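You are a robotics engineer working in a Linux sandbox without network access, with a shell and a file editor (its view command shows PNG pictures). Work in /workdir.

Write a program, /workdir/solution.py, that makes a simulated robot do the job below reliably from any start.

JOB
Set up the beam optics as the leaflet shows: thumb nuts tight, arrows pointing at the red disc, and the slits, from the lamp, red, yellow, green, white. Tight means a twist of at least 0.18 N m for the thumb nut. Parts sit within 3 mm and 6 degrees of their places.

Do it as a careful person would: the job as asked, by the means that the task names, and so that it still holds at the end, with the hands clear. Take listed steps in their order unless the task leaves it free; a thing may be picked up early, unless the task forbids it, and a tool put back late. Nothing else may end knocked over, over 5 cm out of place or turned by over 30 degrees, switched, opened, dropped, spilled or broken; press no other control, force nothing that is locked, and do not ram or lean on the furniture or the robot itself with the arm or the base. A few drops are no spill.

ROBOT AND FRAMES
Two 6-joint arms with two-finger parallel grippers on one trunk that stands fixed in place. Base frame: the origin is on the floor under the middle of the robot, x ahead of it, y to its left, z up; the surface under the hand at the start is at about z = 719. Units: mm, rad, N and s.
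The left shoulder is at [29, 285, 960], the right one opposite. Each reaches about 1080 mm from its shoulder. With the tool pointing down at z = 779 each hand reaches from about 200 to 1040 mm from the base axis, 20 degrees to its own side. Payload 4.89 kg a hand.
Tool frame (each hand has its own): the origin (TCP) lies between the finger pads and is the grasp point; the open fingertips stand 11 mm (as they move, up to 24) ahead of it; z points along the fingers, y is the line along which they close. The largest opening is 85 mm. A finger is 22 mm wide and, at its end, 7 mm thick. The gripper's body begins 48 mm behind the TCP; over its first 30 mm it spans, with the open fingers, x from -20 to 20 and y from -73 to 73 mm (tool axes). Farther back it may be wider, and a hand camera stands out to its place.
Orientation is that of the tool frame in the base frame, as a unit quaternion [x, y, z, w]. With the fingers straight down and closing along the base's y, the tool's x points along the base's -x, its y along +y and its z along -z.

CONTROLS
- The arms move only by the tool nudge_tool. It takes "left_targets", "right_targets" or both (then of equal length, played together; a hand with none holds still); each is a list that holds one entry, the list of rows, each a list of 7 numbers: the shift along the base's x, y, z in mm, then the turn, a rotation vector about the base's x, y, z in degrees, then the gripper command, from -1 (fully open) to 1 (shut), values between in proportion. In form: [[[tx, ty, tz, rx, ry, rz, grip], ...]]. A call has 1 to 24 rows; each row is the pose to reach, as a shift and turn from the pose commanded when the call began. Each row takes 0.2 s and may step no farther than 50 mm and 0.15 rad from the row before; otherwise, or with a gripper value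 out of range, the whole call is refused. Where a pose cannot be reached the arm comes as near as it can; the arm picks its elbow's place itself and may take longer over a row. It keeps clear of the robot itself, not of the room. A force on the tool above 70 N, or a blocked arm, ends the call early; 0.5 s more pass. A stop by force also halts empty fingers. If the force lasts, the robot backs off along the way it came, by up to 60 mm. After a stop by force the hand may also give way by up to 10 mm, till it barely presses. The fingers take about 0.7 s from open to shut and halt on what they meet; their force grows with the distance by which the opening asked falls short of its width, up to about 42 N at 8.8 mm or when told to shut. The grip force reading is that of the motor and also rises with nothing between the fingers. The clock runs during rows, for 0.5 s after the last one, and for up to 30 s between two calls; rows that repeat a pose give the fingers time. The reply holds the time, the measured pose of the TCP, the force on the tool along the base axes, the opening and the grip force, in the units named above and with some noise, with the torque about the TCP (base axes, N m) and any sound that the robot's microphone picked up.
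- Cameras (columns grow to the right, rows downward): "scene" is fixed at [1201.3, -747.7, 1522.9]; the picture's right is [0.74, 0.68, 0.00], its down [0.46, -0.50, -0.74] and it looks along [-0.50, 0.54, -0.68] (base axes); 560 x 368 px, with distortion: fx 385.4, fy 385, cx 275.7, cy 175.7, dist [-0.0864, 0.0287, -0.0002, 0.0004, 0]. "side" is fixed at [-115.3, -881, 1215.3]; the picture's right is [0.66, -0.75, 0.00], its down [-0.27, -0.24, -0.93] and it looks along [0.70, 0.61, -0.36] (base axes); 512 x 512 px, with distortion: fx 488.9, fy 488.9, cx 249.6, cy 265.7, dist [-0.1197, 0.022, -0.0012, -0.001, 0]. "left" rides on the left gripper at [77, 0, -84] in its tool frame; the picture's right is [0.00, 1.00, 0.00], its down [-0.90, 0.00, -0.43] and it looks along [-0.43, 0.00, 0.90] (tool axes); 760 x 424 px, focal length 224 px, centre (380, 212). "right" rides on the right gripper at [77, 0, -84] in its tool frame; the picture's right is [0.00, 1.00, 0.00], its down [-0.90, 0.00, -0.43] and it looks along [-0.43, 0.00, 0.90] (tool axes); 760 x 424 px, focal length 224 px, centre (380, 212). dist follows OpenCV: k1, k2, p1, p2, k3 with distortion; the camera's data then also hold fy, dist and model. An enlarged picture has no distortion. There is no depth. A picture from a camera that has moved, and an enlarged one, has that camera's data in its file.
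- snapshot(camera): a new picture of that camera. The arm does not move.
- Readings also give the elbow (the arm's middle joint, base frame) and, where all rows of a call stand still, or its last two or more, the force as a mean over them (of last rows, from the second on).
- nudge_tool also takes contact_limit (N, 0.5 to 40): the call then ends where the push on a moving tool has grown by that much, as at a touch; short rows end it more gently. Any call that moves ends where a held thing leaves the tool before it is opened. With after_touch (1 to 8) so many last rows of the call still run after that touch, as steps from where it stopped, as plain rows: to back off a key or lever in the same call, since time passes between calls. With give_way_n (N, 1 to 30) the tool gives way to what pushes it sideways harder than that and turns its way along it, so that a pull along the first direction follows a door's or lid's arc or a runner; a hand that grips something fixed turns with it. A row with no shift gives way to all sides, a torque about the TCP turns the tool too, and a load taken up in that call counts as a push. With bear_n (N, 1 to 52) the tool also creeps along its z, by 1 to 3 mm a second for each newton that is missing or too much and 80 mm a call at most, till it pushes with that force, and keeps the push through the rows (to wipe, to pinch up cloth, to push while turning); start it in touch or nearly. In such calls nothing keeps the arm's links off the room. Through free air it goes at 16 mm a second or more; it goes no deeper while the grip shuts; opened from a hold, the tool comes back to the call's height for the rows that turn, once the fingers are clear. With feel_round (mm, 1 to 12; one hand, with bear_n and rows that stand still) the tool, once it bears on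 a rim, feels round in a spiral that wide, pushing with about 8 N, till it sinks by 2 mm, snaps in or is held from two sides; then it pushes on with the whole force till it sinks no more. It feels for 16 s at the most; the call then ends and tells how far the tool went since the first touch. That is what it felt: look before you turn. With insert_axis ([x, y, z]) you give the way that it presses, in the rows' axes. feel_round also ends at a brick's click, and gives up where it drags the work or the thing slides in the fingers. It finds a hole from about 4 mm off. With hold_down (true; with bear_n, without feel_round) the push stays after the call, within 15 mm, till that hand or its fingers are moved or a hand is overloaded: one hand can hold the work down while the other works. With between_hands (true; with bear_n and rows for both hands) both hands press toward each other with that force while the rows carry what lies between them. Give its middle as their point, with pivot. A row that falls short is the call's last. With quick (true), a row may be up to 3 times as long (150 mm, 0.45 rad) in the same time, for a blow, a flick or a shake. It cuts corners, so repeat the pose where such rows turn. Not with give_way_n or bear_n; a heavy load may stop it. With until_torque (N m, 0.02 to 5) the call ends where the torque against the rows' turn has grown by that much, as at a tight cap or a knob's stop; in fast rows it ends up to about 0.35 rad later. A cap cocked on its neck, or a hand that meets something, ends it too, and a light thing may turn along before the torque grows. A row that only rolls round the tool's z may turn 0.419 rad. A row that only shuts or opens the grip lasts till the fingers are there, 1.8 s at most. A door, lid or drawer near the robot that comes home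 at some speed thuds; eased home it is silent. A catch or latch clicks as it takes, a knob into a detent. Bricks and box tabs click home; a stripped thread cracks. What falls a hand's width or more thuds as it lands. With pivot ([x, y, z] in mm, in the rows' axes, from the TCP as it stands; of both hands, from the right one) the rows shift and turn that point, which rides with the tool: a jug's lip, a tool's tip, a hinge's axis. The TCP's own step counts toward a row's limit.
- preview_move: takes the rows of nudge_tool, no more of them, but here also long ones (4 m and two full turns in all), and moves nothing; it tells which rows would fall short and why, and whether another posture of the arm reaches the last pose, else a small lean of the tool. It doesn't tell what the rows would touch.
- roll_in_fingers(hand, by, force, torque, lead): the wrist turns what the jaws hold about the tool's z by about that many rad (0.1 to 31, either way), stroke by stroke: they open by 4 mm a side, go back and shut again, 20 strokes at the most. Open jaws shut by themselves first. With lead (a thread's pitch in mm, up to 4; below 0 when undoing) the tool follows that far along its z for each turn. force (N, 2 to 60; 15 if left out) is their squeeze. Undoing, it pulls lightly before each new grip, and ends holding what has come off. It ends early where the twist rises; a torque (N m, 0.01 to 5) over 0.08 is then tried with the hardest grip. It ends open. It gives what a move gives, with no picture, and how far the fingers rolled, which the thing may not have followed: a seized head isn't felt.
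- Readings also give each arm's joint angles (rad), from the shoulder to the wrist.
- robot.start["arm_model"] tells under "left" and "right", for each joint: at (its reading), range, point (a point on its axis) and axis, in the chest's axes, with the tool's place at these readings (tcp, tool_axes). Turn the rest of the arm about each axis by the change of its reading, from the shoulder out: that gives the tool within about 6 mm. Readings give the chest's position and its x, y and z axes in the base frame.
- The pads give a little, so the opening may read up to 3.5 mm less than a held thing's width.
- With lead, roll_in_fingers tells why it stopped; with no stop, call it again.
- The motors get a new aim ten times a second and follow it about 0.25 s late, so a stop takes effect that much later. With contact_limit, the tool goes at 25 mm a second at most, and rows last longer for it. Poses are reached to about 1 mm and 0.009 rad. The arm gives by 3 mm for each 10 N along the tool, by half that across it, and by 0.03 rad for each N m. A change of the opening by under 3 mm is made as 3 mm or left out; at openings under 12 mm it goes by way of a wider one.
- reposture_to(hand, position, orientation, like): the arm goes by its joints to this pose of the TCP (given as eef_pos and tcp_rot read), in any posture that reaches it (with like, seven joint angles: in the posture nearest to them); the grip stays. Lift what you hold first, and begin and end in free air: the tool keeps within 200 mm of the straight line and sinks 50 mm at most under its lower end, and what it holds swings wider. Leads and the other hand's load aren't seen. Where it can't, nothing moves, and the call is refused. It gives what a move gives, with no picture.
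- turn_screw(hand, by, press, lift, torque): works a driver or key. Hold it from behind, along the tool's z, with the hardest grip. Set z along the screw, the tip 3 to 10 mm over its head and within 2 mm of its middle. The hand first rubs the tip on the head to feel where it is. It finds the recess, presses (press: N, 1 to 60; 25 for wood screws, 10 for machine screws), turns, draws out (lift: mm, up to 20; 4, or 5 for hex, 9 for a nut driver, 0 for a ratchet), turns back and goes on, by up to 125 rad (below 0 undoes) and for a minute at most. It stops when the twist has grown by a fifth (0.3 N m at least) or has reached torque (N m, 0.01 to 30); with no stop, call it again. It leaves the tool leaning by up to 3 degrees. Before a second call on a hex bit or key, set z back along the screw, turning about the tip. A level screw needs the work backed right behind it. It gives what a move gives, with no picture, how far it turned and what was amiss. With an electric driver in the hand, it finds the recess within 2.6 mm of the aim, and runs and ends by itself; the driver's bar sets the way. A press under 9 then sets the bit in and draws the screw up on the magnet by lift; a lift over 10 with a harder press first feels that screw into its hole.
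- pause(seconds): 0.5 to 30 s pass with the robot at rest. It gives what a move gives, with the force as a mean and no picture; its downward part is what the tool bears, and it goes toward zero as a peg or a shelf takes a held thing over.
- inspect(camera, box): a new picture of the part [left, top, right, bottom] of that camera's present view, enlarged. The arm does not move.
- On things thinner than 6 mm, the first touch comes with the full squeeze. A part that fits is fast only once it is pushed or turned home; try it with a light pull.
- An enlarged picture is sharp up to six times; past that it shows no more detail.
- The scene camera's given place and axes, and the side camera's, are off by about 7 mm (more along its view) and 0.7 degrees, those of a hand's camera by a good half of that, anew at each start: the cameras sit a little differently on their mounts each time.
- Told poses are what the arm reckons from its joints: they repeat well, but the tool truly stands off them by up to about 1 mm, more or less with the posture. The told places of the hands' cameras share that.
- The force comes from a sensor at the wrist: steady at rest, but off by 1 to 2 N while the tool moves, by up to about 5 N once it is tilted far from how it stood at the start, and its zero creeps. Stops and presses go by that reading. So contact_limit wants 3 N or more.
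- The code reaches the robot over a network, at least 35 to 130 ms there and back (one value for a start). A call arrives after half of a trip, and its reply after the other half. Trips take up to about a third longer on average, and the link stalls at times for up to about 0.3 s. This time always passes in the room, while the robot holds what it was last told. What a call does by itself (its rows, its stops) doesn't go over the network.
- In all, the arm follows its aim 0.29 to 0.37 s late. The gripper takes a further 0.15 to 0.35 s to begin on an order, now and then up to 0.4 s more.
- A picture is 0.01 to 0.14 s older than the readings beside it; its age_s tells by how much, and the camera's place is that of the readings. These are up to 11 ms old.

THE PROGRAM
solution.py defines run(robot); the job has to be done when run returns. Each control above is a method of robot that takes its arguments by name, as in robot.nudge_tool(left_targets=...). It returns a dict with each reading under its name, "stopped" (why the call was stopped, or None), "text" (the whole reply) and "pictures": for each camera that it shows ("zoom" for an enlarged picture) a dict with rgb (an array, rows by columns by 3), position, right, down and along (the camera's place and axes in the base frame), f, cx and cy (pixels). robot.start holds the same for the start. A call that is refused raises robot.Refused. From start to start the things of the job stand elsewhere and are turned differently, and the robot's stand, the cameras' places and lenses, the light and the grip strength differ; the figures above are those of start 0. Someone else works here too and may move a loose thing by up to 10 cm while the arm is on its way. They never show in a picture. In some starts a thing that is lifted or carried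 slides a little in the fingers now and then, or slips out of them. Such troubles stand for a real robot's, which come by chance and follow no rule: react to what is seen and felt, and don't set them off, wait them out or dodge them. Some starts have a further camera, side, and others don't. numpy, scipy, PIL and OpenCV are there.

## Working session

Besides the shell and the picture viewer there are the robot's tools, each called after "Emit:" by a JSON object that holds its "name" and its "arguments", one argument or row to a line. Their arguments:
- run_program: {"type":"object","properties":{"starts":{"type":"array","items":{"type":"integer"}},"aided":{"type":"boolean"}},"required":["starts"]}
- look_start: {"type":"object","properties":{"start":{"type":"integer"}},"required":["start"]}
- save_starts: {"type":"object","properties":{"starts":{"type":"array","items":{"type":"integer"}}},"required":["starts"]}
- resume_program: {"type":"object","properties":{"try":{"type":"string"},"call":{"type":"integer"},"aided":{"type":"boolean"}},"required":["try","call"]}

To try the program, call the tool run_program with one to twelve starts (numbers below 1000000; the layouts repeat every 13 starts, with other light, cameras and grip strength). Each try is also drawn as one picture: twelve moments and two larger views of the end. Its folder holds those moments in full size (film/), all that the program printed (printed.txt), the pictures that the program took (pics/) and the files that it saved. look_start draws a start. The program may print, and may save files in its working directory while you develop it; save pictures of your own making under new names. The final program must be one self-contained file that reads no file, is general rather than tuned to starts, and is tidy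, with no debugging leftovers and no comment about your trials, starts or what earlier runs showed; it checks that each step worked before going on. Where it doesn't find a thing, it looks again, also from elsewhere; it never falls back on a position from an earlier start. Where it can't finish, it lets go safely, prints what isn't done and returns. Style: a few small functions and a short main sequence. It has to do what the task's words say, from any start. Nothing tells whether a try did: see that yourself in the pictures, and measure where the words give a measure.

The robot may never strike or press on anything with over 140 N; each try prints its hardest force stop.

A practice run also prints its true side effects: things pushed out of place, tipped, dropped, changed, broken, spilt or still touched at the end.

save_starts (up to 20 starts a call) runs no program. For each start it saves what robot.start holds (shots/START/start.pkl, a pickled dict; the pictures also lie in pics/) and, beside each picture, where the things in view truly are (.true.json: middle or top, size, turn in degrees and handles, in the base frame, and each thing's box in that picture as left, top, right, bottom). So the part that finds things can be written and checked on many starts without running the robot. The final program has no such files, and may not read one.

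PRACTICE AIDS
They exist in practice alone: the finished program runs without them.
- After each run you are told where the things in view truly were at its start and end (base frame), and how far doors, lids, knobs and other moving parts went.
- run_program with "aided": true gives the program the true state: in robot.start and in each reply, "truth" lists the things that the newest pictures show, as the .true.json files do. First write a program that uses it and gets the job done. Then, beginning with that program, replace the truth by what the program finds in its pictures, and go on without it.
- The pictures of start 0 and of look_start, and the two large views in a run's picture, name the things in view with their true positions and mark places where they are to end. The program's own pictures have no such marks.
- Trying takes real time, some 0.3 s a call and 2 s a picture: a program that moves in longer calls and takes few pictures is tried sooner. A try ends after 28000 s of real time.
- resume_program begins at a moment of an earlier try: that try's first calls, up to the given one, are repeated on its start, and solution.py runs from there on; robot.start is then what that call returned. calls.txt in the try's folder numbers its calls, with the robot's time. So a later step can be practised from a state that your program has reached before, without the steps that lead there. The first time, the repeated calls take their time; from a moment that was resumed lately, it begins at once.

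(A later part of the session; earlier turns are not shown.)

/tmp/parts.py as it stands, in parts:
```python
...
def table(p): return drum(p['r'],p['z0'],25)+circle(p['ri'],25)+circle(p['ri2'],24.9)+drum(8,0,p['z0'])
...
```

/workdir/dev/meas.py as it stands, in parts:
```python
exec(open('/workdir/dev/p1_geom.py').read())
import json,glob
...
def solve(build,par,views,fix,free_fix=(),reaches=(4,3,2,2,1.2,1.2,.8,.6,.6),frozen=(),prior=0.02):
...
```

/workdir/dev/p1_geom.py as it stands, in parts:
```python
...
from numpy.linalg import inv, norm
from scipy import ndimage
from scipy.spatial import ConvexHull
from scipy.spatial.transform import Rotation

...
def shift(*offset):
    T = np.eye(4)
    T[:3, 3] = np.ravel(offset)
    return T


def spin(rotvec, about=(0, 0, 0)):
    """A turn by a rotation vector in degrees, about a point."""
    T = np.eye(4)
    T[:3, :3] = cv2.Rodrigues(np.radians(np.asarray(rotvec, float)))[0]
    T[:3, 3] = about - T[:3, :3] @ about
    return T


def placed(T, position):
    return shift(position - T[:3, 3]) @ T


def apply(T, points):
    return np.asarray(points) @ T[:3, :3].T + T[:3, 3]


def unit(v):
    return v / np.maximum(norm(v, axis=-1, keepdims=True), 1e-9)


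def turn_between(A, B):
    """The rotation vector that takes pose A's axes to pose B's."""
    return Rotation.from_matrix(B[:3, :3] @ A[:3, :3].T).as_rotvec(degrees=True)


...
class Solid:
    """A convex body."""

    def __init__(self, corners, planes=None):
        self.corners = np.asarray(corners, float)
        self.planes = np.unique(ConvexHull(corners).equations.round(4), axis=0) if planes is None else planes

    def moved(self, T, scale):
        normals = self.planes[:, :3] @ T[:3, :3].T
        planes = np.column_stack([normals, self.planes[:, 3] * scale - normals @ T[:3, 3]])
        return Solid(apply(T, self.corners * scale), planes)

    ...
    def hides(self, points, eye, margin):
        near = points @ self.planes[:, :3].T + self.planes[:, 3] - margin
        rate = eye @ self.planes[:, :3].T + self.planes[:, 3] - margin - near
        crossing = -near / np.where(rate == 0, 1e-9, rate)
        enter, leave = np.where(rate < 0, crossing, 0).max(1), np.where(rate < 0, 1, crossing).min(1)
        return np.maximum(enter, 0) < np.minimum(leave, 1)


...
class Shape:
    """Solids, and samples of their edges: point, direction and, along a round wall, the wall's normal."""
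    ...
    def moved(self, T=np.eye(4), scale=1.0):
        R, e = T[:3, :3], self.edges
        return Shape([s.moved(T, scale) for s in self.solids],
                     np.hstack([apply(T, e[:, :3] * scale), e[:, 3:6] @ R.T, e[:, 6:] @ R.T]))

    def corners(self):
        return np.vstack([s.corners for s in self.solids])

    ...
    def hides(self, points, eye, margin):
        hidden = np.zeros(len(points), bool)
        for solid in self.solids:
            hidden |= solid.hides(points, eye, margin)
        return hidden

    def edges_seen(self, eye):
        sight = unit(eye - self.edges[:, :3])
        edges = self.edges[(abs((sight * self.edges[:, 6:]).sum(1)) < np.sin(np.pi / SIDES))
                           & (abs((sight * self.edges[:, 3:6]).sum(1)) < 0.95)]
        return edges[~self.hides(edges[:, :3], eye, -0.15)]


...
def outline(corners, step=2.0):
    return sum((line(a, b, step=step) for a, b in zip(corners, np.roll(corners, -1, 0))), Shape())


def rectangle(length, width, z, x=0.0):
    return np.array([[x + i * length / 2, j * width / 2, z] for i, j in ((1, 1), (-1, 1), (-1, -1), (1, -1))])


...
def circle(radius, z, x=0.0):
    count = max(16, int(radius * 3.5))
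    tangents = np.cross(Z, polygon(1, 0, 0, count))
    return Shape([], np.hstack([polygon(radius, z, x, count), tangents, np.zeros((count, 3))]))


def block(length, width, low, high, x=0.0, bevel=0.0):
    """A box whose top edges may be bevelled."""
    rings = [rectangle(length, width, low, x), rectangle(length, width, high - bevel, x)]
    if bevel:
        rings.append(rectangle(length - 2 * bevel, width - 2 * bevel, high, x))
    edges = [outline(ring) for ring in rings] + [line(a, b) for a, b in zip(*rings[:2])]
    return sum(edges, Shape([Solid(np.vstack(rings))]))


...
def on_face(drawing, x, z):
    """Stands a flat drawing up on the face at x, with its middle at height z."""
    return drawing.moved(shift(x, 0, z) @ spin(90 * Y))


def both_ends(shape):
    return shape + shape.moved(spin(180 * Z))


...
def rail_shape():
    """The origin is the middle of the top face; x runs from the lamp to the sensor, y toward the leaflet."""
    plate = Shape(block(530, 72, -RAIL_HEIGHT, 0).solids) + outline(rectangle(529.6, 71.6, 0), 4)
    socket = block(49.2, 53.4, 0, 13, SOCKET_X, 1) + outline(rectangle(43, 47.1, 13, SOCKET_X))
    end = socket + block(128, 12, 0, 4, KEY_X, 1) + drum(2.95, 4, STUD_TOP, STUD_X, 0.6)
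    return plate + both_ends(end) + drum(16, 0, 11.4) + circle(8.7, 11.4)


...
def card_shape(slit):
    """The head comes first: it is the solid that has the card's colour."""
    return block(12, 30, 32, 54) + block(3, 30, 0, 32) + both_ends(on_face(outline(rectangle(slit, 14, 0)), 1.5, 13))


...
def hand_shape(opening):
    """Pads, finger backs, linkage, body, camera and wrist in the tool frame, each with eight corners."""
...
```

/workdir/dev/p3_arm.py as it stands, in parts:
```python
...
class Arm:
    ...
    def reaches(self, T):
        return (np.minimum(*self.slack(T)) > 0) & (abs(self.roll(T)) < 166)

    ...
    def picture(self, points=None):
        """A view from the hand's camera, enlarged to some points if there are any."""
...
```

View /tmp/m.png

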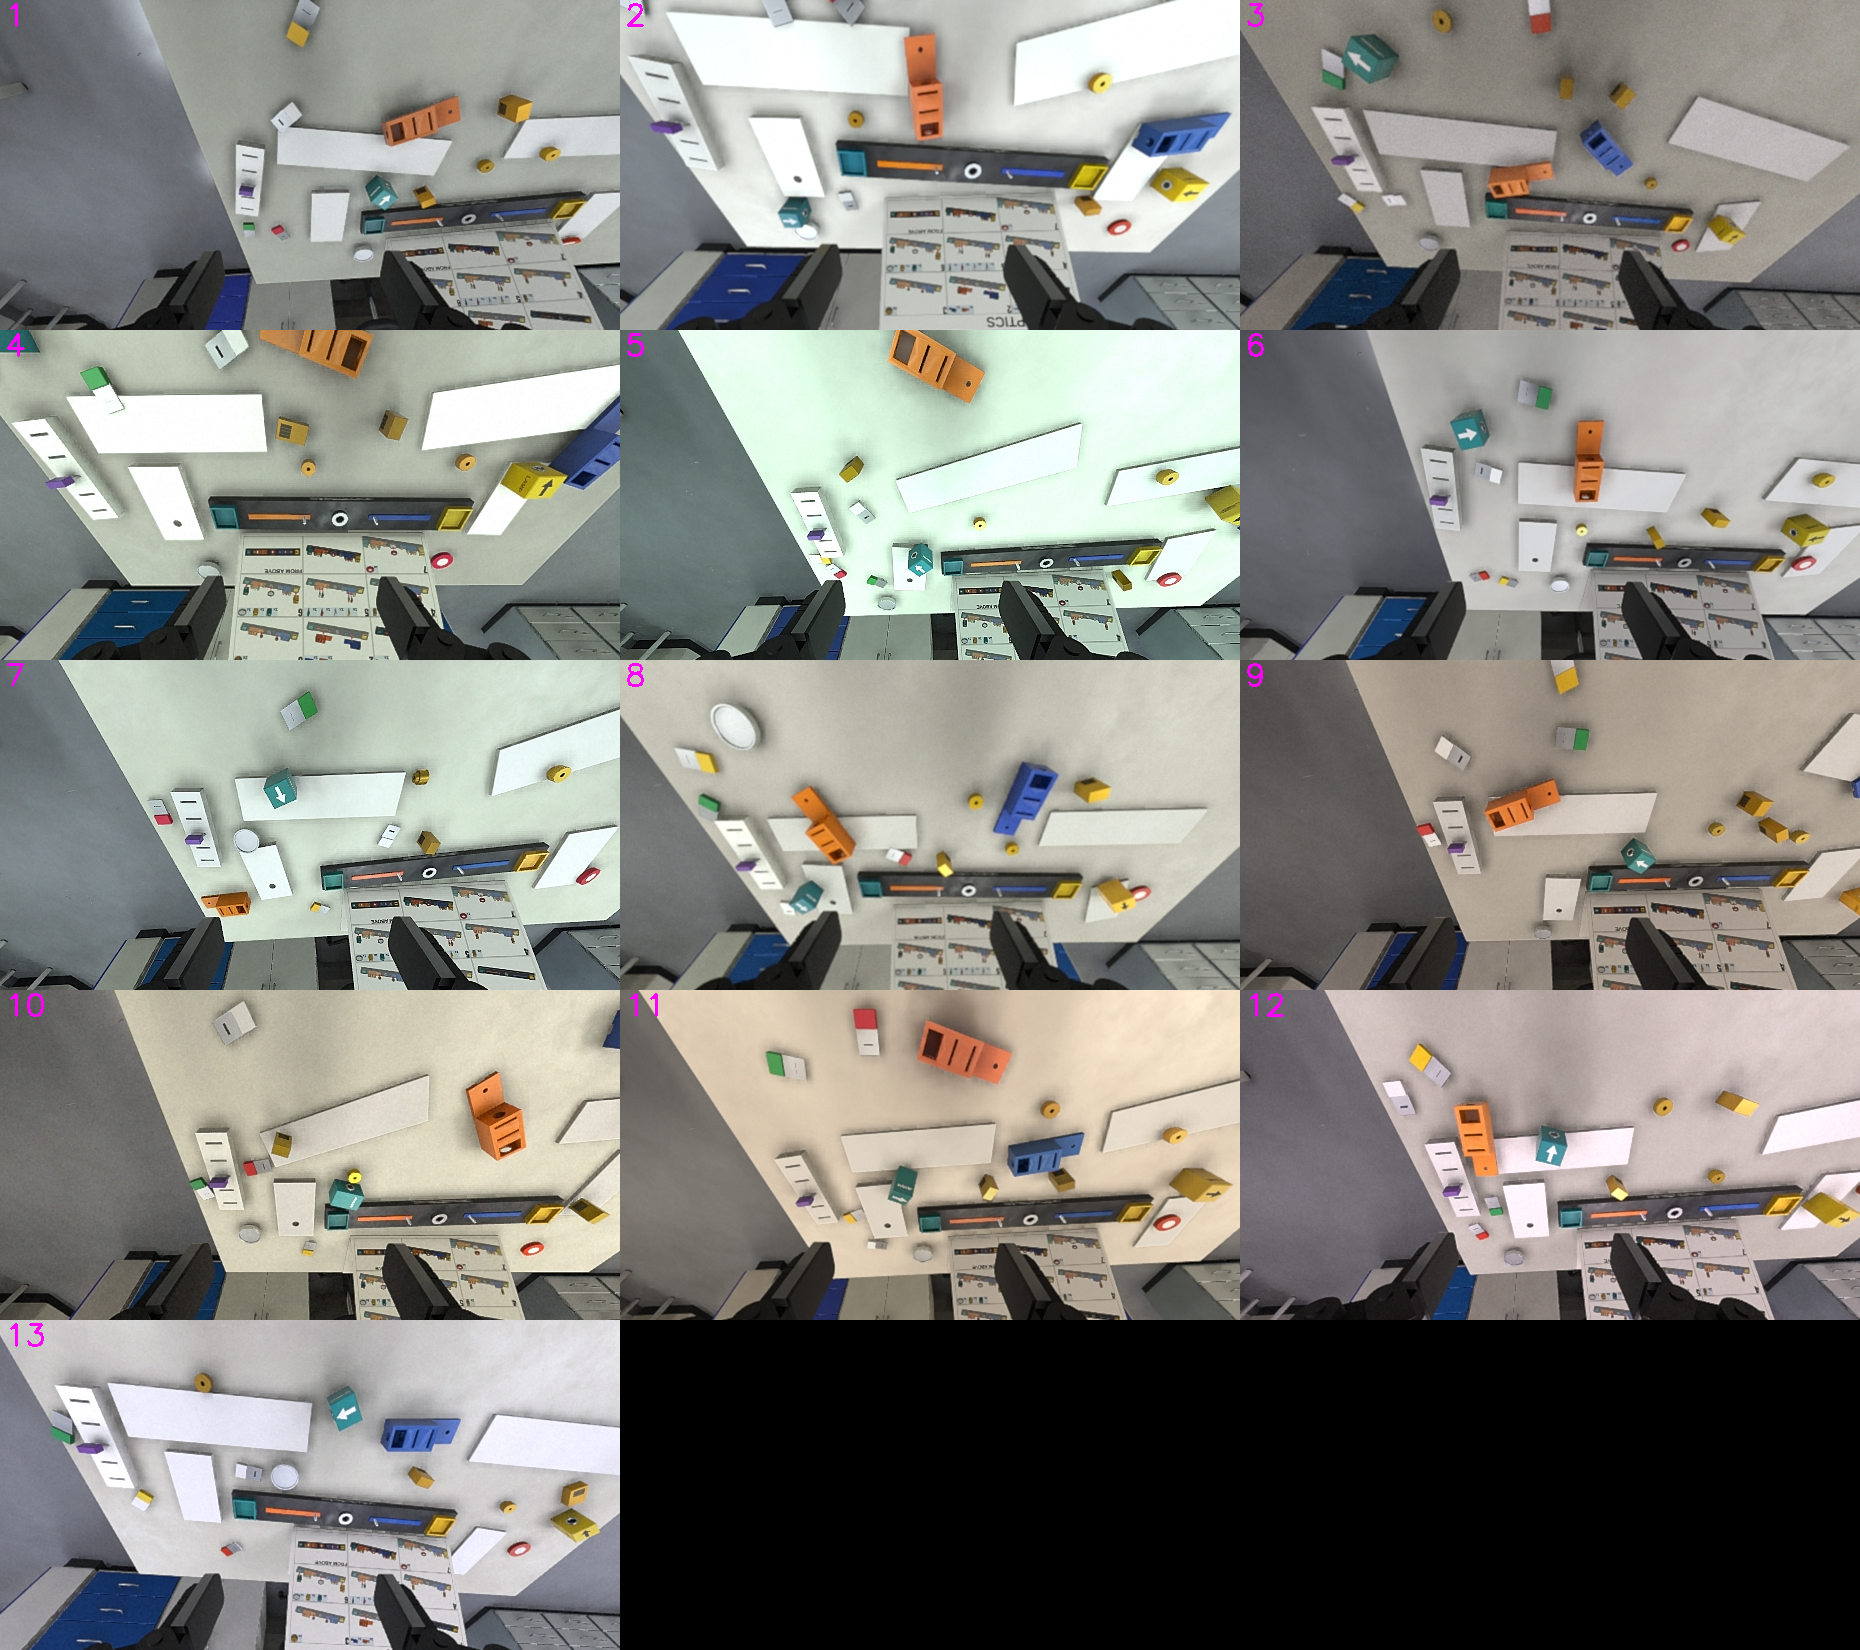

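```bash
cd /workdir && cat > dev/off.py <<'E'
"""offline helpers"""
import pickle,sys,time,glob,json,os
for _f in ('p1_geom','p2_vision'): exec(compile(open(f'/workdir/dev/{_f}.py').read(),_f,'exec'))
np.set_printoptions(precision=2,suppress=True,linewidth=200); cv2.setNumThreads(1)
class FakeArm:
    def __init__(s,name): s.name=name; s.mount=np.eye(4); s.white=np.ones(3); s.opening=85
    def pose(s): return s.T
    def read(s,k): return s.opening
def load(k):
    rec,truth=pickle.load(open(f'/workdir/data/survey{k}.pkl','rb'))
    arms={n:FakeArm(n) for n in('left','right')}; V={}
    for tag,h,pic,T in rec:
        a=arms[h]; a.T=T
        if tag=='over': a.white=white_point(pic)
        V.setdefault(tag,[]).append(View.taken(pic,a))
    return V,arms,truth
def draw(v,shapes,z=1,crop=None):
    im=np.uint8(np.clip(v.image[:,:,::-1],0,255)); im=cv2.resize(im,None,fx=z,fy=z,interpolation=cv2.INTER_CUBIC)
    for sh in shapes:
        e=sh.edges_seen(v.eye)
        for p in v.pixels(e[:,:3]):
            if abs(p).max()<5000: cv2.circle(im,tuple((((p+.5)*z-.5)*16).astype(int)),12,(255,0,255),-1,cv2.LINE_AA,4)
    return im
def mont(ims,cols,out='/tmp/m.png',sc=1):
    h=max(i.shape[0] for i in ims); w=max(i.shape[1] for i in ims); M=np.zeros((-(-len(ims)//cols)*h,cols*w,3),np.uint8)
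    for k,i in enumerate(ims): M[k//cols*h:][:i.shape[0],k%cols*w:k%cols*w+i.shape[1]]=i if i.ndim==3 else i[...,None]
    cv2.imwrite(out,cv2.resize(M,None,fx=sc,fy=sc,interpolation=cv2.INTER_AREA))
E
cat > dev/p2_vision.py <<'E'


# ---------------------------------------------------------------- pictures

HUES = {"red": (335, 372), "orange": (5, 32), "yellow": (28, 68), "green": (100, 155), "teal": (160, 200),
        "blue": (205, 245), "purple": (252, 300)}


def camera_pose(picture):
    axes = np.column_stack([picture["right"], picture["down"], picture["along"]])
    return shift(picture["position"]) @ spin(Rotation.from_matrix(axes).as_rotvec(degrees=True))


def white_point(picture):
    """A camera's colour cast, from the lighter half of a picture of the table."""
    pixels = np.float32(picture["rgb"]).reshape(-1, 3)
    light = np.median(pixels[pixels.min(1) >= np.median(pixels.min(1))], axis=0)
    return light / light.mean()


def sample(image, pixels):
    pixels = np.float32(pixels)
    return cv2.remap(image, pixels[..., 0], pixels[..., 1], cv2.INTER_LINEAR, borderMode=cv2.BORDER_REPLICATE)


@dataclass(eq=False)
class View:
    """A picture from a hand's camera, with that hand as something that may be in the way."""
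    image: np.ndarray
    pose: np.ndarray
    f: float
    centre: np.ndarray
    hand: Shape

    @classmethod
    def taken(cls, picture, arm):
        hand = Shape(hand_shape(round(arm.read("opening"))).solids[:5]).moved(arm.pose())
        return cls(cv2.GaussianBlur(np.float32(picture["rgb"] / arm.white), (0, 0), 0.8),
                   camera_pose(picture) @ arm.mount, picture["f"], np.array([picture["cx"], picture["cy"]]) - 0.5, hand)

    @property
    def eye(self):
        return self.pose[:3, 3]

    def pixels(self, points):
        local = (points - self.eye) @ self.pose[:3, :3]
        return local[..., :2] / np.maximum(local[..., 2:], 1) * self.f + self.centre
E
cat > /tmp/t.py <<'E'
exec(open('/workdir/dev/off.py').read())
H={}
for k in range(1,14):
    V,arms,truth=load(k)
    nz=[np.median(abs(v.image-cv2.GaussianBlur(v.image,(0,0),2))) for v in (V['over'][0],V['survey'][0],V['over'][1],V['survey'][-1])]
    print(k,arms['left'].white,arms['right'].white,np.array(nz),len(truth),[(t['name'][:12],t['tilt']) for t in truth if t['tilt'] not in (0,90) or (t['tilt']==90 and 'card' not in t['name'])])
    for t in truth:
        c=np.array(t['centre'])
        for v in V['survey']:
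            p=v.pixels(c); r=int(min(22,max(t['size'])/2)*v.f/norm(c-v.eye))
            if r<p[0]<760-r and r<p[1]<424-r:
                x,y=p.astype(int); hsv=cv2.cvtColor(v.image[y-r:y+r,x-r:x+r]/255,cv2.COLOR_RGB2HSV).reshape(-1,3)
                m=(hsv[:,1]>.25)&(hsv[:,2]>.15)
                if m.mean()>.1: H.setdefault(t['name'],[]).append((np.median((hsv[m,0]+40)%360-40),np.median(hsv[m,1]),np.median(hsv[m,2])))
for n,h in sorted(H.items()): print(n.ljust(22),*np.percentile(h,[0,5,50,95,100],axis=0).T)
print(sorted(set(t['name'] for t in truth)))
E
python /tmp/t.py
```

```text
1 [0.95 1.03 1.02] [0.99 1.03 0.98] [0.69 0.51 0.79 0.5 ] 21 [('orange slit ', 20), ('white slit c', 96), ('test disc', 24), ('purple slit ', 2), ('parts board', 180), ('parts board', 180)]
2 [1.01 0.98 1.01] [1.   1.01 0.99] [1.13 0.87 0.72 0.29] 21 [('orange slit ', 10), ('red slit car', 96), ('yellow slit ', 96), ('purple slit ', 2)]
3 [1.01 1.01 0.97] [1.03 1.01 0.96] [0.83 0.72 1.17 0.82] 21 [('orange slit ', 12), ('parts board', 180), ('purple slit ', 2)]
4 [0.99 1.05 0.97] [1.   1.04 0.96] [1.16 0.87 1.03 0.56] 21 [('blue slit ho', 1), ('collimator b', 90), ('green slit c', 98), ('purple slit ', 2)]
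5 [1. 1. 1.] [0.95 1.07 0.98] [1.23 0.91 0.68 0.3 ] 21 [('setting lamp', 18), ('purple slit ', 2)]
6 [1.04 0.96 1.  ] [1.01 1.   0.99] [0.73 0.59 0.55 0.28] 21 [('blue slit ho', 8), ('purple slit ', 2)]
7 [0.99 1.04 0.97] [0.98 1.04 0.98] [0.69 0.44 0.83 0.49] 21 [('blue slit ho', 7), ('sample table', 11), ('test disc', 16), ('thumb nut', 90), ('purple slit ', 2)]
8 [1.01 1.05 0.95] [1.03 1.02 0.95] [0.62 0.49 0.87 0.55] 21 [('red slit car', 97), ('purple slit ', 2)]
9 [1.01 1.02 0.97] [1.08 1.   0.92] [1.03 0.77 0.84 0.52] 21 [('purple slit ', 2)]
10 [1.1 1.  0.9] [1.05 1.03 0.92] [1.02 0.79 1.24 0.82] 21 [('light sensor', 90), ('purple slit ', 3)]
11 [1.07 0.99 0.93] [1.1  1.01 0.89] [1.   0.8  0.6  0.31] 21 [('light sensor', 25), ('purple slit ', 2)]
12 [1.04 1.03 0.93] [1.06 0.98 0.96] [0.59 0.37 0.88 0.59] 21 [('orange slit ', 9), ('purple slit ', 2)]
13 [1.04 1.   0.96] [1. 1. 1.] [0.67 0.57 1.01 0.57] 21 [('collimator b', 90), ('purple slit ', 2), ('parts board', 180), ('parts board', 180)]
blue slit housing      [214.39 216.89 224.13 231.02 232.07] [0.51 0.56 0.6  0.67 0.77] [0.39 0.45 0.67 0.82 0.89]
collimator block       [26.06 31.98 41.68 53.26 64.56] [0.32 0.48 0.64 0.78 0.85] [0.39 0.43 0.64 0.94 0.99]
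green slit card        [129.65 130.02 136.34 151.66 153.82] [0.42 0.44 0.54 0.63 0.67] [0.41 0.46 0.55 0.65 0.69]
light sensor           [177.51 179.41 186.06 195.34 196.66] [0.44 0.48 0.56 0.65 0.68] [0.34 0.36 0.54 0.72 0.73]
orange slit housing    [11.84 12.55 24.25 32.78 33.86] [0.45 0.57 0.68 0.83 0.84] [0.57 0.6  0.78 0.97 1.05]
parts board            [  7.66   8.31  54.18 225.45 226.49] [0.33 0.37 0.62 0.82 0.85] [0.42 0.48 0.74 0.88 0.96]
purple slit card       [256.62 256.85 266.01 276.36 277.14] [0.38 0.39 0.48 0.54 0.55] [0.51 0.53 0.61 0.74 0.76]
red slit card          [-14.   -13.06  -5.81   9.13  11.06] [0.58 0.6  0.69 0.76 0.77] [0.6  0.62 0.71 0.89 0.98]
setting lamp           [37.72 41.3  49.83 57.76 63.28] [0.47 0.55 0.67 0.85 0.88] [0.6  0.64 0.79 0.97 0.99]
test disc              [-13.52 -12.54   1.44   9.5   12.84] [0.42 0.51 0.64 0.77 0.84] [0.56 0.58 0.75 0.84 0.91]
thumb nut              [30.7  32.26 44.35 58.15 68.95] [0.36 0.48 0.65 0.79 0.83] [0.42 0.52 0.74 0.98 1.  ]
yellow slit card       [35.69 38.87 45.52 55.48 57.5 ] [0.6  0.61 0.76 0.81 0.86] [0.73 0.75 0.82 0.99 1.05]
['blue slit housing', 'collimator block', 'green slit card', 'leaflet', 'light sensor', 'optics rail', 'orange slit housing', 'parts board', 'purple slit card', 'red slit card', 'sample table', 'setting lamp', 'test disc', 'thumb nut', 'white slit card', 'yellow slit card']
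```

```bash
cd /workdir && python - <<'E'
s=open('dev/p2_vision.py').read()
s=s.replace('''HUES = {"red": (335, 372), "orange": (5, 32), "yellow": (28, 68), "green": (100, 155), "teal": (160, 200),
        "blue": (205, 245), "purple": (252, 300)}''','''HUES = {"red": (-30, 20), "orange": (2, 42), "yellow": (22, 80), "green": (105, 166), "teal": (166, 206),
        "blue": (206, 244), "purple": (244, 300)}''')
s+='''
    def rays(self, pixels):
        flat = (pixels - self.centre) / self.f
        return unit(np.concatenate([flat, np.ones_like(flat[..., :1])], -1) @ self.pose[:3, :3].T)

    def at_height(self, pixels, z):
        rays = self.rays(pixels)
        return self.eye + rays * (z - self.eye[2]) / np.minimum(rays[..., 2:], -0.01)

    def frames(self, points):
        pixels = self.pixels(points)
        return ((pixels > 3) & (pixels < np.array(self.image.shape[1::-1]) - 4)).all(-1)

    def trace(self, shape, cover=None):
        """The shape's edge samples in sight, with their pixels and their directions in the picture."""
        edges = shape.edges_seen(self.eye)
        edges = edges[self.frames(edges[:, :3])]
        if cover is not None:
            edges = edges[~self.hand.hides(edges[:, :3], self.eye, 1.5) & ~cover.hides(edges[:, :3], self.eye, -0.5)]
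        pixels = self.pixels(edges[:, :3])
        return edges, pixels, unit(self.pixels(edges[:, :3] + 0.1 * edges[:, 3:6]) - pixels)

    def matches(self, shape, reach, cover):
        """Edge samples in sight, and for each the normal of the plane through the eye and the picture's edge
        next to it; that normal is zero where the picture has no edge within reach."""
        edges, pixels, along = self.trace(shape, cover)
        if not len(edges):
            return edges[:, :3], edges[:, :3]
        across = along[:, ::-1] * (1, -1)
        radius = max(2, int(reach * self.f / np.median(norm(edges[:, :3] - self.eye, axis=1))) + 1)
        steps = np.arange(-radius - 2, radius + 3)
        left, middle, right = (sample(self.image, pixels[:, None] + steps[:, None] * across[:, None] + k * along[:, None])
                               for k in (-1.5, 0, 1.5))
        profile = (left + middle + right) / 3
        slope = norm(profile[:, 2:] - profile[:, :-2], axis=2) / 2
        before, here, after = slope[:, :-2], slope[:, 1:-1], slope[:, 2:]
        peak = (here > before) & (here >= after) & (here > self.grain) & (here > 0.7 * norm(left - right, axis=2)[:, 2:-2])
        offset = steps[2:-2] + peak * 0.5 * (before - after) / np.minimum(before - 2 * here + after, -1e-6)
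        best = np.arange(len(edges)), (peak * np.sqrt(here) * np.exp(-(offset / (0.7 * radius)) ** 2)).argmax(1)
        normals = unit(np.cross(self.rays(pixels + offset[best][:, None] * across), edges[:, 3:6]))
        return edges[:, :3], normals * peak[best][:, None]

    @cached_property
    def grain(self):
        """The slope of brightness that noise seldom reaches."""
        return 1 + 1.3 * np.median(norm(self.image[::4, 2::4] - self.image[::4, :-2:4], axis=2))

    @cached_property
    def hsv(self):
        return cv2.split(cv2.cvtColor(self.image, cv2.COLOR_RGB2HSV))

    def mask(self, colour):
        hue, saturation, value = self.hsv
        if colour in HUES:
            low, high = HUES[colour]
            return ((hue - low) % 360 < high - low) & (saturation > 0.27) & (value > 25)
        light = (saturation < 0.27) & (value > 0.55 * np.percentile(value[::4, ::4], 75))
        return light if colour == "white" else ~light

    @cached_property
    def strokes(self):
        """Thin edges as a field of doubled directions, in which clutter cancels out."""
        dx, dy = (cv2.Sobel(self.image, cv2.CV_32F, *order) for order in ((1, 0), (0, 1)))
        thin = cv2.Canny(np.int16(dx), np.int16(dy), 6 * self.grain, 12 * self.grain, L2gradient=True) > 0
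        doubled = unit(np.dstack([(dy * dy - dx * dx).sum(2), -2 * (dx * dy).sum(2)])) * thin[..., None]
        blurred = 3.3 * cv2.GaussianBlur(doubled, (0, 0), 1.3)
        return blurred / np.maximum(norm(blurred, axis=2, keepdims=True), 1)

    def flattened(self, plane, half, step):
        """The same view, as seen square on to a plane's middle at so many mm a pixel."""
        pose = placed(plane @ spin(180 * X), self.eye)
        count, middle = int(half / step), apply(inv(pose), plane[:3, 3])
        flat = View(None, pose, middle[2] / step, count - middle[:2] / step, self.hand)
        grid = np.indices((2 * count + 1,) * 2).T
        flat.image = sample(self.image, self.pixels(self.eye + 100 * flat.rays(grid)))
        return flat


# ---------------------------------------------------------------- recognising

@dataclass(eq=False)
class Thing:
    """Something to be recognised; it looks the same in so many turns about its z, and ROUND means any."""
    name: str
    shape: Shape
    colour: str
    turns: int = 1
    pose: np.ndarray = None

    def at(self, T=None):
        return self.shape.moved(self.pose if T is None else T)

    @cached_property
    def bounds(self):
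        return np.array([self.shape.corners().min(0), self.shape.corners().max(0)])

    def middle(self, T=None):
        return apply(self.pose if T is None else T, self.bounds.mean(0))

    @property
    def radius(self):
        return norm(self.shape.corners() - self.bounds.mean(0), axis=1).max()


ROUND = 24


def stencil(view, shape, colour):
    """Weights that add up to 1 over a colour's mask, where it fills the shape's silhouette and ends there."""
    inside = np.zeros(view.image.shape[:2], np.float32)
    for solid in shape.solids:
        if solid.painted or colour == "white":
            cv2.fillConvexPoly(inside, cv2.convexHull(np.int32(16 * view.pixels(solid.corners))), 1, shift=4)
    rim = cv2.dilate(inside, np.ones((7, 7))) - cv2.dilate(inside, np.ones((3, 3)))
    return inside / max(inside.sum(), 1) - (colour != "white") * rim / max(rim.sum(), 1)


class Search:
    """Slides a thing's outline and colour over some views, within a plane."""

    def __init__(self, thing, views, plane, radius, step):
        self.thing, self.plane, self.step, self.reach = thing, plane, step, int(radius / step)
        self.views = [view.flattened(plane, radius + 1.1 * thing.radius + 4 * step, step) for view in views]
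        self.layers = [np.dstack([view.strokes, view.mask(thing.colour)]).astype(np.float32) for view in self.views]

    def scores(self, T):
        shape, total, r = self.thing.at(T), 0, self.reach
        for view, layers in zip(self.views, self.layers):
            _, pixels, along = view.trace(shape)
            (x, y), (column, row) = along.T, np.int32(pixels.round()).T
            template = np.zeros_like(layers)
            np.add.at(template, (row, column), np.column_stack([x * x - y * y, 2 * x * y, 0 * x]) / (len(x) + 10))
            template[..., 2] = 0.5 * stencil(view, shape, self.thing.colour)
            total += cv2.matchTemplate(layers, template[r:-r, r:-r], cv2.TM_CCORR)
        return total / len(self.views)

    def slide(self, T):
        _, score, _, at = cv2.minMaxLoc(self.scores(T))
        return score, shift(self.plane[:3, :2] @ ((np.array(at) - self.reach) * (self.step, -self.step))) @ T

    def ranked(self, poses):
        return sorted(map(self.slide, poses), key=lambda found: -found[0])


def fit(shape, T, views, reaches=(3, 2, 1.5, 1, 0.7), cover=Shape(), stiffness=0.05 * np.eye(6)):
    """Moves a pose until the shape's edges lie on those of the pictures."""
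    start, own_middle = T, shape.edges[:, :3].mean(0)
    for reach in reaches:
        middle, moved, slopes, gaps = apply(T, own_middle), shape.moved(T), [], []
        for view in views:
            points, normals = view.matches(moved, reach, cover)
            slopes.append(np.hstack([normals, np.radians(np.cross(points - middle, normals))]))
            gaps.append(((points - view.eye) * normals).sum(1))
        slopes, gaps, step = np.vstack(slopes), np.concatenate(gaps), np.zeros(6)
        drift = np.concatenate([middle - apply(start, own_middle), turn_between(start, T)])
        for softness in (1.0, 0.6, 0.4, 0.4):
            weighted = slopes.T / (1 + ((gaps + slopes @ step) / (softness * reach)) ** 2) ** 2
            step = -np.linalg.solve(weighted @ slopes + stiffness, weighted @ gaps + stiffness @ drift)
        T = shift(step[:3]) @ spin(step[3:], middle) @ T
    return T


def support(shape, views, cover=Shape(), tolerance=0.8):
    """The share of the shape's edges in sight that the pictures bear out."""
    found = []
    for view in views:
        points, normals = view.matches(shape, tolerance, cover)
        found.extend(normals.any(1) & (abs(((points - view.eye) * normals).sum(1)) < tolerance))
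    return sum(found) / (len(found) + 15 * len(views) + 1)
'''
open('dev/p2_vision.py','w').write(s)
s=open('dev/p1_geom.py').read()
s=s.replace('''    def __init__(self, corners, planes=None):
        self.corners = np.asarray(corners, float)
''','''    def __init__(self, corners, planes=None, painted=True):
        self.corners, self.painted = np.asarray(corners, float), painted
''').replace("return Solid(apply(T, self.corners * scale), planes)","return Solid(apply(T, self.corners * scale), planes, self.painted)")
s=s.replace("def block(length, width, low, high, x=0.0, bevel=0.0):","def block(length, width, low, high, x=0.0, bevel=0.0, painted=True):").replace("return sum(edges, Shape([Solid(np.vstack(rings))]))","return sum(edges, Shape([Solid(np.vstack(rings), painted=painted)]))")
s=s.replace('''    """The head comes first: it is the solid that has the card's colour."""
    return block(12, 30, 32, 54) + block(3, 30, 0, 32) + both_ends(on_face(outline(rectangle(slit, 14, 0)), 1.5, 13))''','''    blade = block(3, 30, 0, 32, painted=False) + both_ends(on_face(outline(rectangle(slit, 14, 0)), 1.5, 13))
    return block(12, 30, 32, 54) + blade''')
s=s.replace("from scipy import ndimage\n","from scipy import ndimage\nfrom scipy.optimize import least_squares\n")
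open('dev/p1_geom.py','w').write(s)
E
cat > /tmp/t.py <<'E'
exec(open('/workdir/dev/off.py').read())
RAIL=rail_shape()
def find_rail(views,z):
    found=[]
    for scale in (0.9,0.95,1,1.05,1.1):
        rail=Thing('rail',RAIL.moved(scale=scale),'dark',2)
        plane=shift(800,0,z)
        found.append((*Search(rail,views,plane,330,5).ranked([plane@spin(yaw*Z) for yaw in range(-130,-49,2)])[0],scale))
    return max(found,key=lambda f:f[0])
def twist(x): return shift(x[:3])@spin(x[3:])
def calibrate(views,hands,T,scale):
    rail=Thing('rail',RAIL.moved(scale=scale),'dark',2); sights=[]; sup=[]
    for v in views:
        G=Search(rail,[v],T,25,2).ranked([T@shift(0,0,z)@spin(yaw*Z) for z in (-24,-12,0,12,24) for yaw in (-1.5,0,1.5)])[0][1]
        G=fit(rail.shape,G,[v],(4,3,2,1.5,1,.7))
        p,n=v.matches(rail.at(G),.7,Shape()); ok=n.any(1)&(abs(((p-v.eye)*n).sum(1))<.5)
        sup.append(ok.mean())
        sights.append((apply(inv(G),p[ok])/scale,n[ok]@v.pose[:3,:3]))
    def misfit(x):
        r=[(apply(inv(v.pose@twist(x[6*h:][:6]))@T@twist(x[12:18]),p*x[18])*n).sum(1) for v,h,(p,n) in zip(views,hands,sights)]
        return np.concatenate(r+[x[:18]*np.r_[[.3,.3,.15,3,3,3]*2,0,0,0,10,10,0]])
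    res=least_squares(misfit,np.r_[np.zeros(18),scale],loss='soft_l1',f_scale=.5); x=res.x
    print('  sup',np.array(sup),'res',np.median(abs(res.fun)).round(3))
    return T@twist(x[12:18]),x[18],[twist(x[:6]),twist(x[6:12])],x
out={}
for k in map(int,sys.argv[1:]):
    V,arms,truth=load(k); t0=time.time()
    r=[t for t in truth if t['name']=='optics rail'][0]
    sc,T,s=find_rail(V['over'],740)
    print(k,round(sc,2),T[:3,3],turn_between(np.eye(4),T)[2],s,'| true',r['centre'][:2],r['yaw'],round(r['size'][0]/530,3),r['foot_top_z'][0],round(time.time()-t0,1))
    T,s,m,x=calibrate(V['cal'],[0]*5+[1]*5,T,s)
    print('  err',T[:3,3]-[*r['centre'][:2],r['foot_top_z'][0]+21.5*s],turn_between(spin(r['yaw']*Z),T),round(s*530-r['size'][0],2),x[:6],x[6:12],round(time.time()-t0,1))
    pickle.dump((T,s,m),open(f'data/cal{k}.pkl','wb'))
E
export OMP_NUM_THREADS=1; (python /tmp/t.py 1 2 3 4 5 6 > /tmp/a.txt 2>&1 & python /tmp/t.py 7 8 9 10 11 12 13 >/tmp/b.txt 2>&1; wait); cat /tmp/a.txt /tmp/b.txt
```

```text
1 0.85 [860. 180. 740.] -84.0 0.9 | true [871.0, 178.0] -83.0 0.958 713.0 3.9
  sup [0.8  0.6  0.73 0.57 0.7  0.76 0.55 0.51 0.67 0.7 ] res 0.206
  err [ 0.13 -0.22 -1.12] [ 0.01  1.08 -0.34] 0.4 [-3.49  4.94 -7.93 -0.25  0.13  0.27] [-3.56  0.87 -1.06  0.18  0.27  0.06] 6.4
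2 0.98 [ 730. -120.  740.] -94.0 1 | true [742.0, -126.0] -93.0 1.028 711.0 3.7
  sup [0.56 0.51 0.68 0.6  0.66 0.74 0.58 0.49 0.58 0.62] res 0.192
  err [-0.28  0.78 -0.34] [ 0.17  1.09 -0.19] -0.08 [ 0.07  2.01 -2.4  -0.22 -0.   -0.28] [-2.17  4.66  3.73  0.18  0.01 -0.26] 6.1
3 0.86 [ 860. -110.  740.] -96.0 0.9 | true [862.0, -112.0] -95.0 0.934 721.0 3.6
  sup [0.82 0.55 0.47 0.63 0.68 0.69 0.58 0.49 0.6  0.64] res 0.183
  err [-0.48  0.25 -1.11] [ 0.28  1.09 -0.34] -0.83 [ 1.28  4.2  -1.61  0.53 -0.79  0.31] [-0.82 -0.6   0.7  -0.35  0.09 -0.43] 5.9
4 0.95 [ 770. -140.  740.] -89.99999999999999 1.05 | true [779.0, -146.0] -90.0 1.064 711.0 3.8
  sup [0.81 0.58 0.67 0.62 0.67 0.81 0.57 0.63 0.64 0.67] res 0.184
  err [-0.14  0.62 -0.74] [-0.04  0.99 -0.21] 2.24 [-1.04  4.55  5.46 -0.09 -0.43  0.19] [-2.63  3.15 -7.09  0.43  0.27 -0.36] 6.5
5 1.0 [910.  85. 740.] -84.0 1 | true [907.0, 79.0] -85.0 0.985 720.0 3.7
  sup [0.83 0.53 0.73 0.66 0.66 0.78 0.6  0.65 0.67 0.69] res 0.2
  err [-0.54  0.05 -1.58] [0.06 1.02 0.04] 1.32 [ 2.61  5.08 -4.5   0.74 -0.05  0.63] [-0.24  0.12 -4.5   0.12 -0.42 -0.01] 6.3
6 0.93 [910. 135. 740.] -92.00000000000003 0.95 | true [912.0, 138.0] -93.0 0.957 716.0 4.0
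  sup [0.67 0.5  0.62 0.42 0.64 0.68 0.47 0.6  0.67 0.64] res 0.203
  err [ 0.73 -0.58 -0.33] [-0.03  0.88  0.5 ] 1.45 [  1.17  -1.83 -10.45  -0.16   0.2    0.41] [-5.14 -1.19 -2.36 -0.07  0.53 -0.12] 6.4
7 1.0 [840.  70. 740.] -82.00000000000001 0.9 | true [839.0, 64.0] -82.0 0.932 715.0 3.9
  sup [0.76 0.56 0.72 0.56 0.69 0.77 0.62 0.43 0.7  0.72] res 0.223
  err [ 0.33  0.51 -0.64] [-0.04  0.98 -0.29] 1.29 [ 0.49  2.   -4.35  0.72 -0.25 -0.42] [-3.05 -1.17  5.72  0.43  0.02 -0.07] 6.2
8 0.92 [ 900. -110.  740.] -89.99999999999999 1.05 | true [898.0, -108.0] -90.0 1.045 718.0 3.7
  sup [0.58 0.6  0.73 0.61 0.72 0.56 0.56 0.56 0.59 0.62] res 0.198
  err [ 0.71 -0.32 -0.68] [-0.06  0.92 -0.45] -0.84 [ 1.53 -1.38 -7.08  0.35  0.03  0.32] [ 3.19  0.18 -6.3   0.25 -0.39 -0.05] 6.2
9 0.99 [870. 140. 740.] -87.99999999999999 0.95 | true [865.0, 136.0] -88.0 0.945 720.0 3.6
  sup [0.7  0.53 0.69 0.58 0.66 0.64 0.5  0.59 0.7  0.66] res 0.186
  err [ 0.14 -0.28  0.51] [ 0.    0.85 -0.4 ] -1.63 [ 1.72 -0.77  2.83  0.5  -0.08  0.02] [-0.61 -2.03  7.97 -0.2  -0.08  0.03] 5.9
10 0.9 [885. 110. 740.] -86.0 1 | true [886.0, 104.0] -87.0 1.03 720.0 3.6
  sup [0.78 0.59 0.7  0.52 0.67 0.78 0.53 0.57 0.67 0.7 ] res 0.214
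  err [-0.52 -0.16 -0.64] [0.04 1.1  0.07] 0.93 [ 1.99  6.82 -6.31  0.49 -0.62  0.19] [ 1.1   0.83  6.37  0.22 -0.32 -0.08] 6.5
11 1.04 [895.  40. 740.] -86.0 1.05 | true [888.0, 38.0] -85.0 1.03 720.0 3.9
  sup [0.7  0.52 0.61 0.37 0.63 0.74 0.37 0.63 0.62 0.65] res 0.199
  err [-0.27  0.44 -0.46] [-0.07  1.01 -0.27] 1.25 [ 1.56  1.    1.32  0.84 -0.06 -0.18] [ 2.99  0.05 -0.02  0.24 -0.4  -0.25] 6.7
12 0.93 [870.  95. 740.] -84.0 1.05 | true [875.0, 104.0] -85.0 1.074 713.0 4.0
  sup [0.8  0.57 0.68 0.44 0.65 0.62 0.49 0.46 0.62 0.67] res 0.206
  err [ 0.52 -0.32  0.66] [-0.11  0.92  0.26] -0.33 [ 1.48  5.14 -6.32  0.18  0.29  0.86] [ 1.22  9.09 -6.23  0.66  0.37 -0.04] 6.8
13 0.96 [ 800. -130.  740.] -96.0 0.9 | true [799.0, -132.0] -96.0 0.94 719.0 3.7
  sup [0.72 0.51 0.67 0.47 0.66 0.75 0.55 0.38 0.68 0.67] res 0.208
  err [-0.33  0.46  0.07] [ 0.21  1.08 -0.29] -0.07 [ 0.03  3.7  -1.51  0.07 -0.27  0.4 ] [ 0.65 -2.9  -5.74 -0.   -0.29 -0.05] 6.1
```

```bash
cd /workdir && cp /tmp/t.py dev/t_cal.py && cat >> dev/off.py <<'E'
def loadc(k):
    V,arms,truth=load(k); T,s,m=pickle.load(open(f'/workdir/data/cal{k}.pkl','rb'))
    for tag,vs in V.items():
        for i,v in enumerate(vs): v.pose=v.pose@m[int(i>=len(vs)/2)]
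    return V,T,s,truth
E
cat > /tmp/t.py <<'E'
exec(open('/workdir/dev/off.py').read())
V,T,s,truth=loadc(12); sh=rail_shape().moved(T,s)
ims=[]
for v in [V['cal'][i] for i in (0,1,3,5)]:
    v.image=255*(v.image/255)**.6
    ims.append(draw(v,[sh],1.3))
mont(ims,2)
E
python /tmp/t.py
```

```text
(no output)
```

View /tmp/m.png

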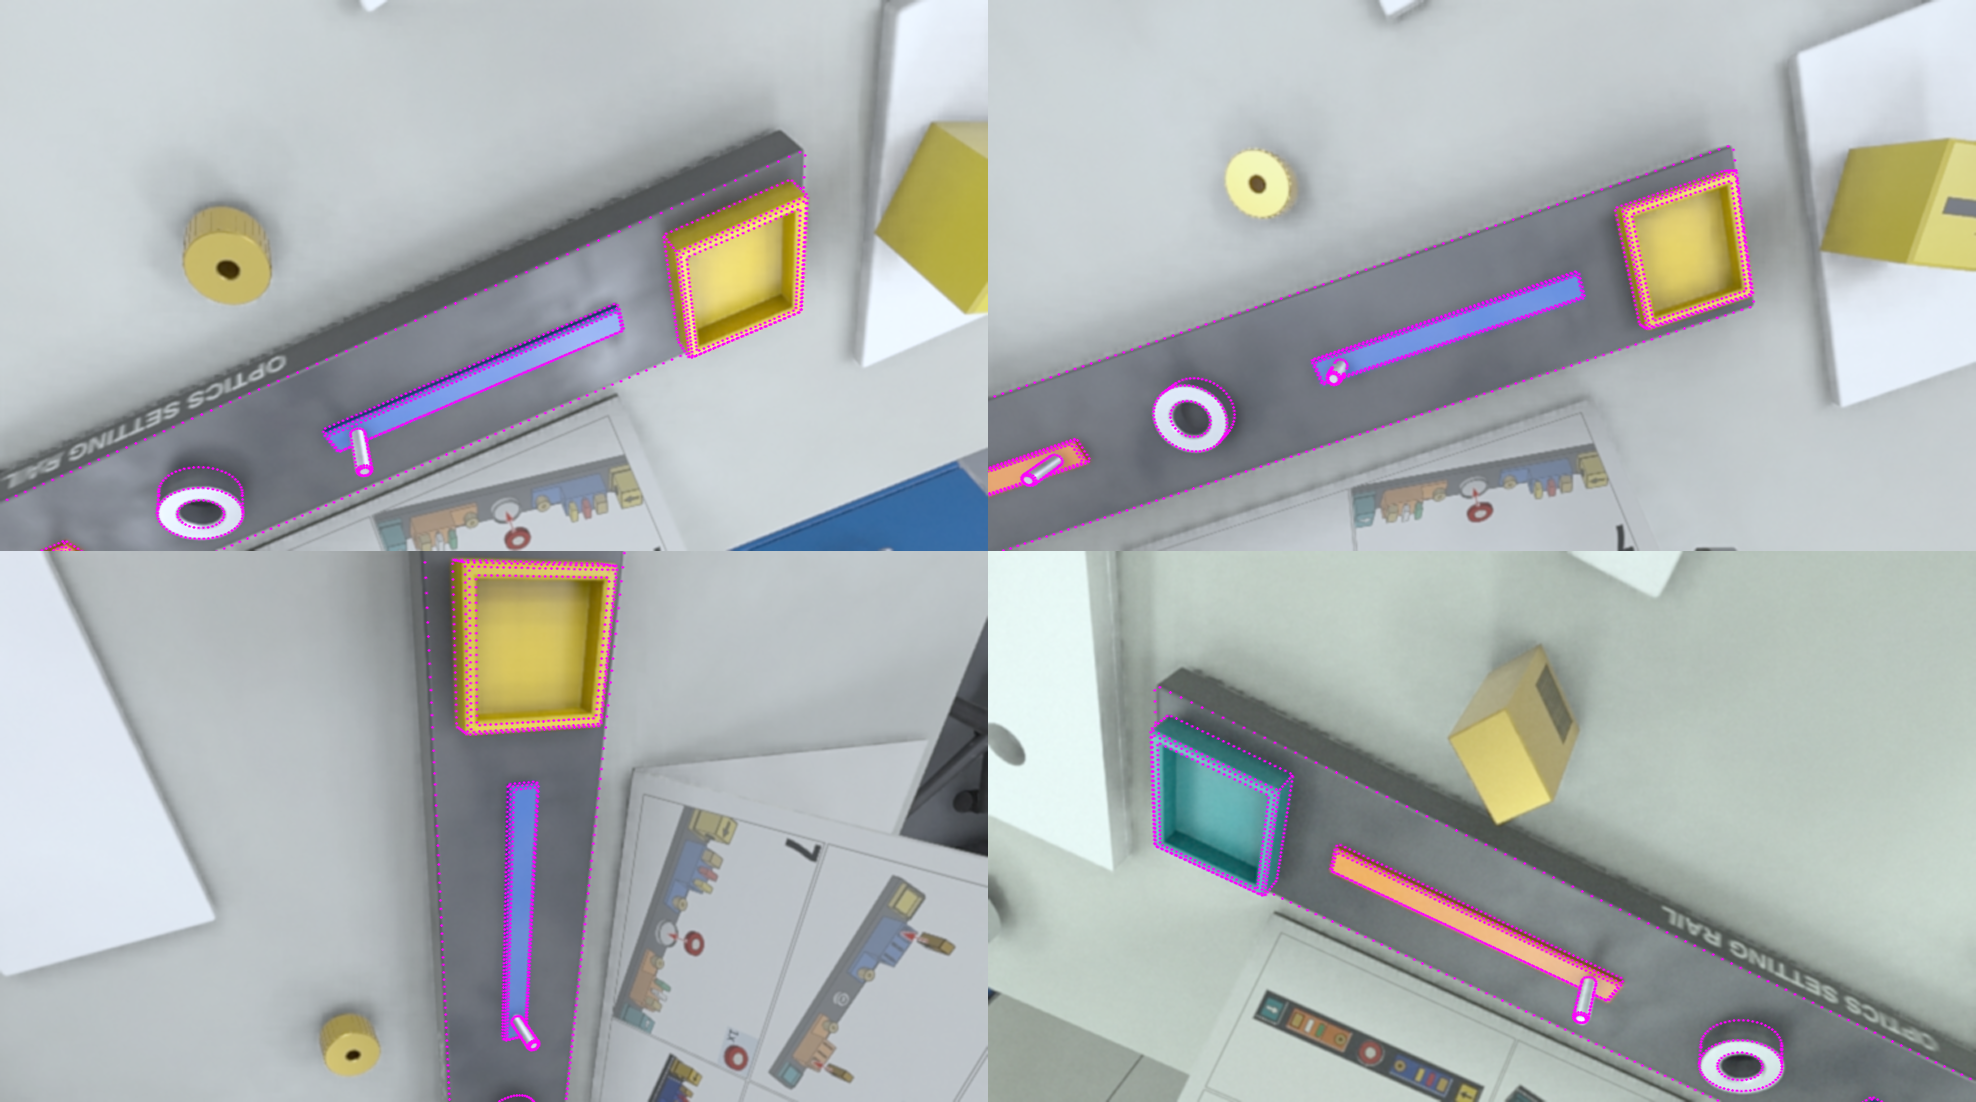

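```bash
cd /workdir && sed -i 's/T@twist(x\[12:18\])/T@twist(x[12:18]*[1,1,1,0,0,1])/g' dev/t_cal.py && export OMP_NUM_THREADS=1; (python dev/t_cal.py 1 2 3 4 5 6 > /tmp/a.txt 2>&1 & python dev/t_cal.py 7 8 9 10 11 12 13 >/tmp/b.txt 2>&1; wait); cat /tmp/a.txt /tmp/b.txt | grep err | cut -c1-60
cat > /tmp/t.py <<'E'
exec(open('/workdir/dev/off.py').read())
ims=[]
for k in (13,2,4,12,6,8):
    V,T,s,truth=loadc(k); L=[t for t in truth if t['name']=='leaflet'][0]; print(L)
    w,d,h=L['size']; 
    P=shift(*L['centre'][:2],L['foot_top_z'][0])@spin(L['yaw']*Z)
    if w<d: w,d=d,w; P=P@spin(90*Z)
    if P[0,1]<0: P=P@spin(180*Z)
    P=P@shift(0,-d/2,0)@spin(62*X)@shift(0,w*.36,0)
    for v in V['over']:
        f=v.flattened(P,w*.6,w*.6/200); ims.append(draw(f,[])[40:360])
mont(ims,4)
E
python /tmp/t.py
```

```text
  err [ 0.17 -0.17 -1.06] [ 0.    0.   -0.36] 0.35 [-3.65  3
  err [-0.21  0.83 -0.32] [ 0.    0.   -0.21] -0.08 [-0.3   
  err [-0.4   0.3  -1.24] [ 0.    0.   -0.36] -0.83 [ 0.55  
  err [-0.07  0.61 -0.68] [ 0.   0.  -0.2] 2.3 [-1.43  4.23 
  err [-0.47  0.07 -1.64] [0.   0.   0.02] 1.48 [ 2.32  3.67
  err [ 0.85 -0.6  -0.45] [0.   0.   0.52] 1.47 [  0.96  -2.
  err [ 0.39  0.55 -0.66] [ 0.    0.   -0.31] 1.24 [ 0.21  1
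  err [ 0.78 -0.34 -0.72] [ 0.    0.   -0.44] -0.64 [ 1.36 -
  err [ 0.21 -0.28  0.5 ] [ 0.    0.   -0.41] -1.57 [ 1.61 -
  err [-0.47 -0.1  -0.66] [0.   0.   0.06] 0.97 [ 1.77  5.6 
  err [-0.19  0.41 -0.43] [ 0.    0.   -0.27] 1.32 [ 1.3   0
  err [ 0.59 -0.3   0.67] [0.   0.   0.26] -0.29 [ 1.09  4.6
  err [-0.24  0.48  0.06] [ 0.    0.   -0.32] -0.15 [-0.37  
{'name': 'leaflet', 'centre': [952.0, -63.0, 844.0], 'size': [394.0, 181.0, 249.0], 'yaw': -96.0, 'tilt': 0, 'foot_top_z': [719.0, 968.0]}
{'name': 'leaflet', 'centre': [915.0, -114.0, 837.0], 'size': [399.0, 183.0, 252.0], 'yaw': -87.0, 'tilt': 0, 'foot_top_z': [711.0, 963.0]}
{'name': 'leaflet', 'centre': [941.0, -153.0, 852.0], 'size': [449.0, 206.0, 283.0], 'yaw': -90.0, 'tilt': 0, 'foot_top_z': [710.0, 994.0]}
{'name': 'leaflet', 'centre': [1041.0, 103.0, 848.0], 'size': [428.0, 196.0, 271.0], 'yaw': -84.0, 'tilt': 0, 'foot_top_z': [713.0, 983.0]}
{'name': 'leaflet', 'centre': [1076.0, 133.0, 858.0], 'size': [449.0, 206.0, 283.0], 'yaw': -92.0, 'tilt': 0, 'foot_top_z': [716.0, 999.0]}
{'name': 'leaflet', 'centre': [1075.0, -93.0, 853.0], 'size': [426.0, 195.0, 269.0], 'yaw': -88.0, 'tilt': 0, 'foot_top_z': [718.0, 987.0]}
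```

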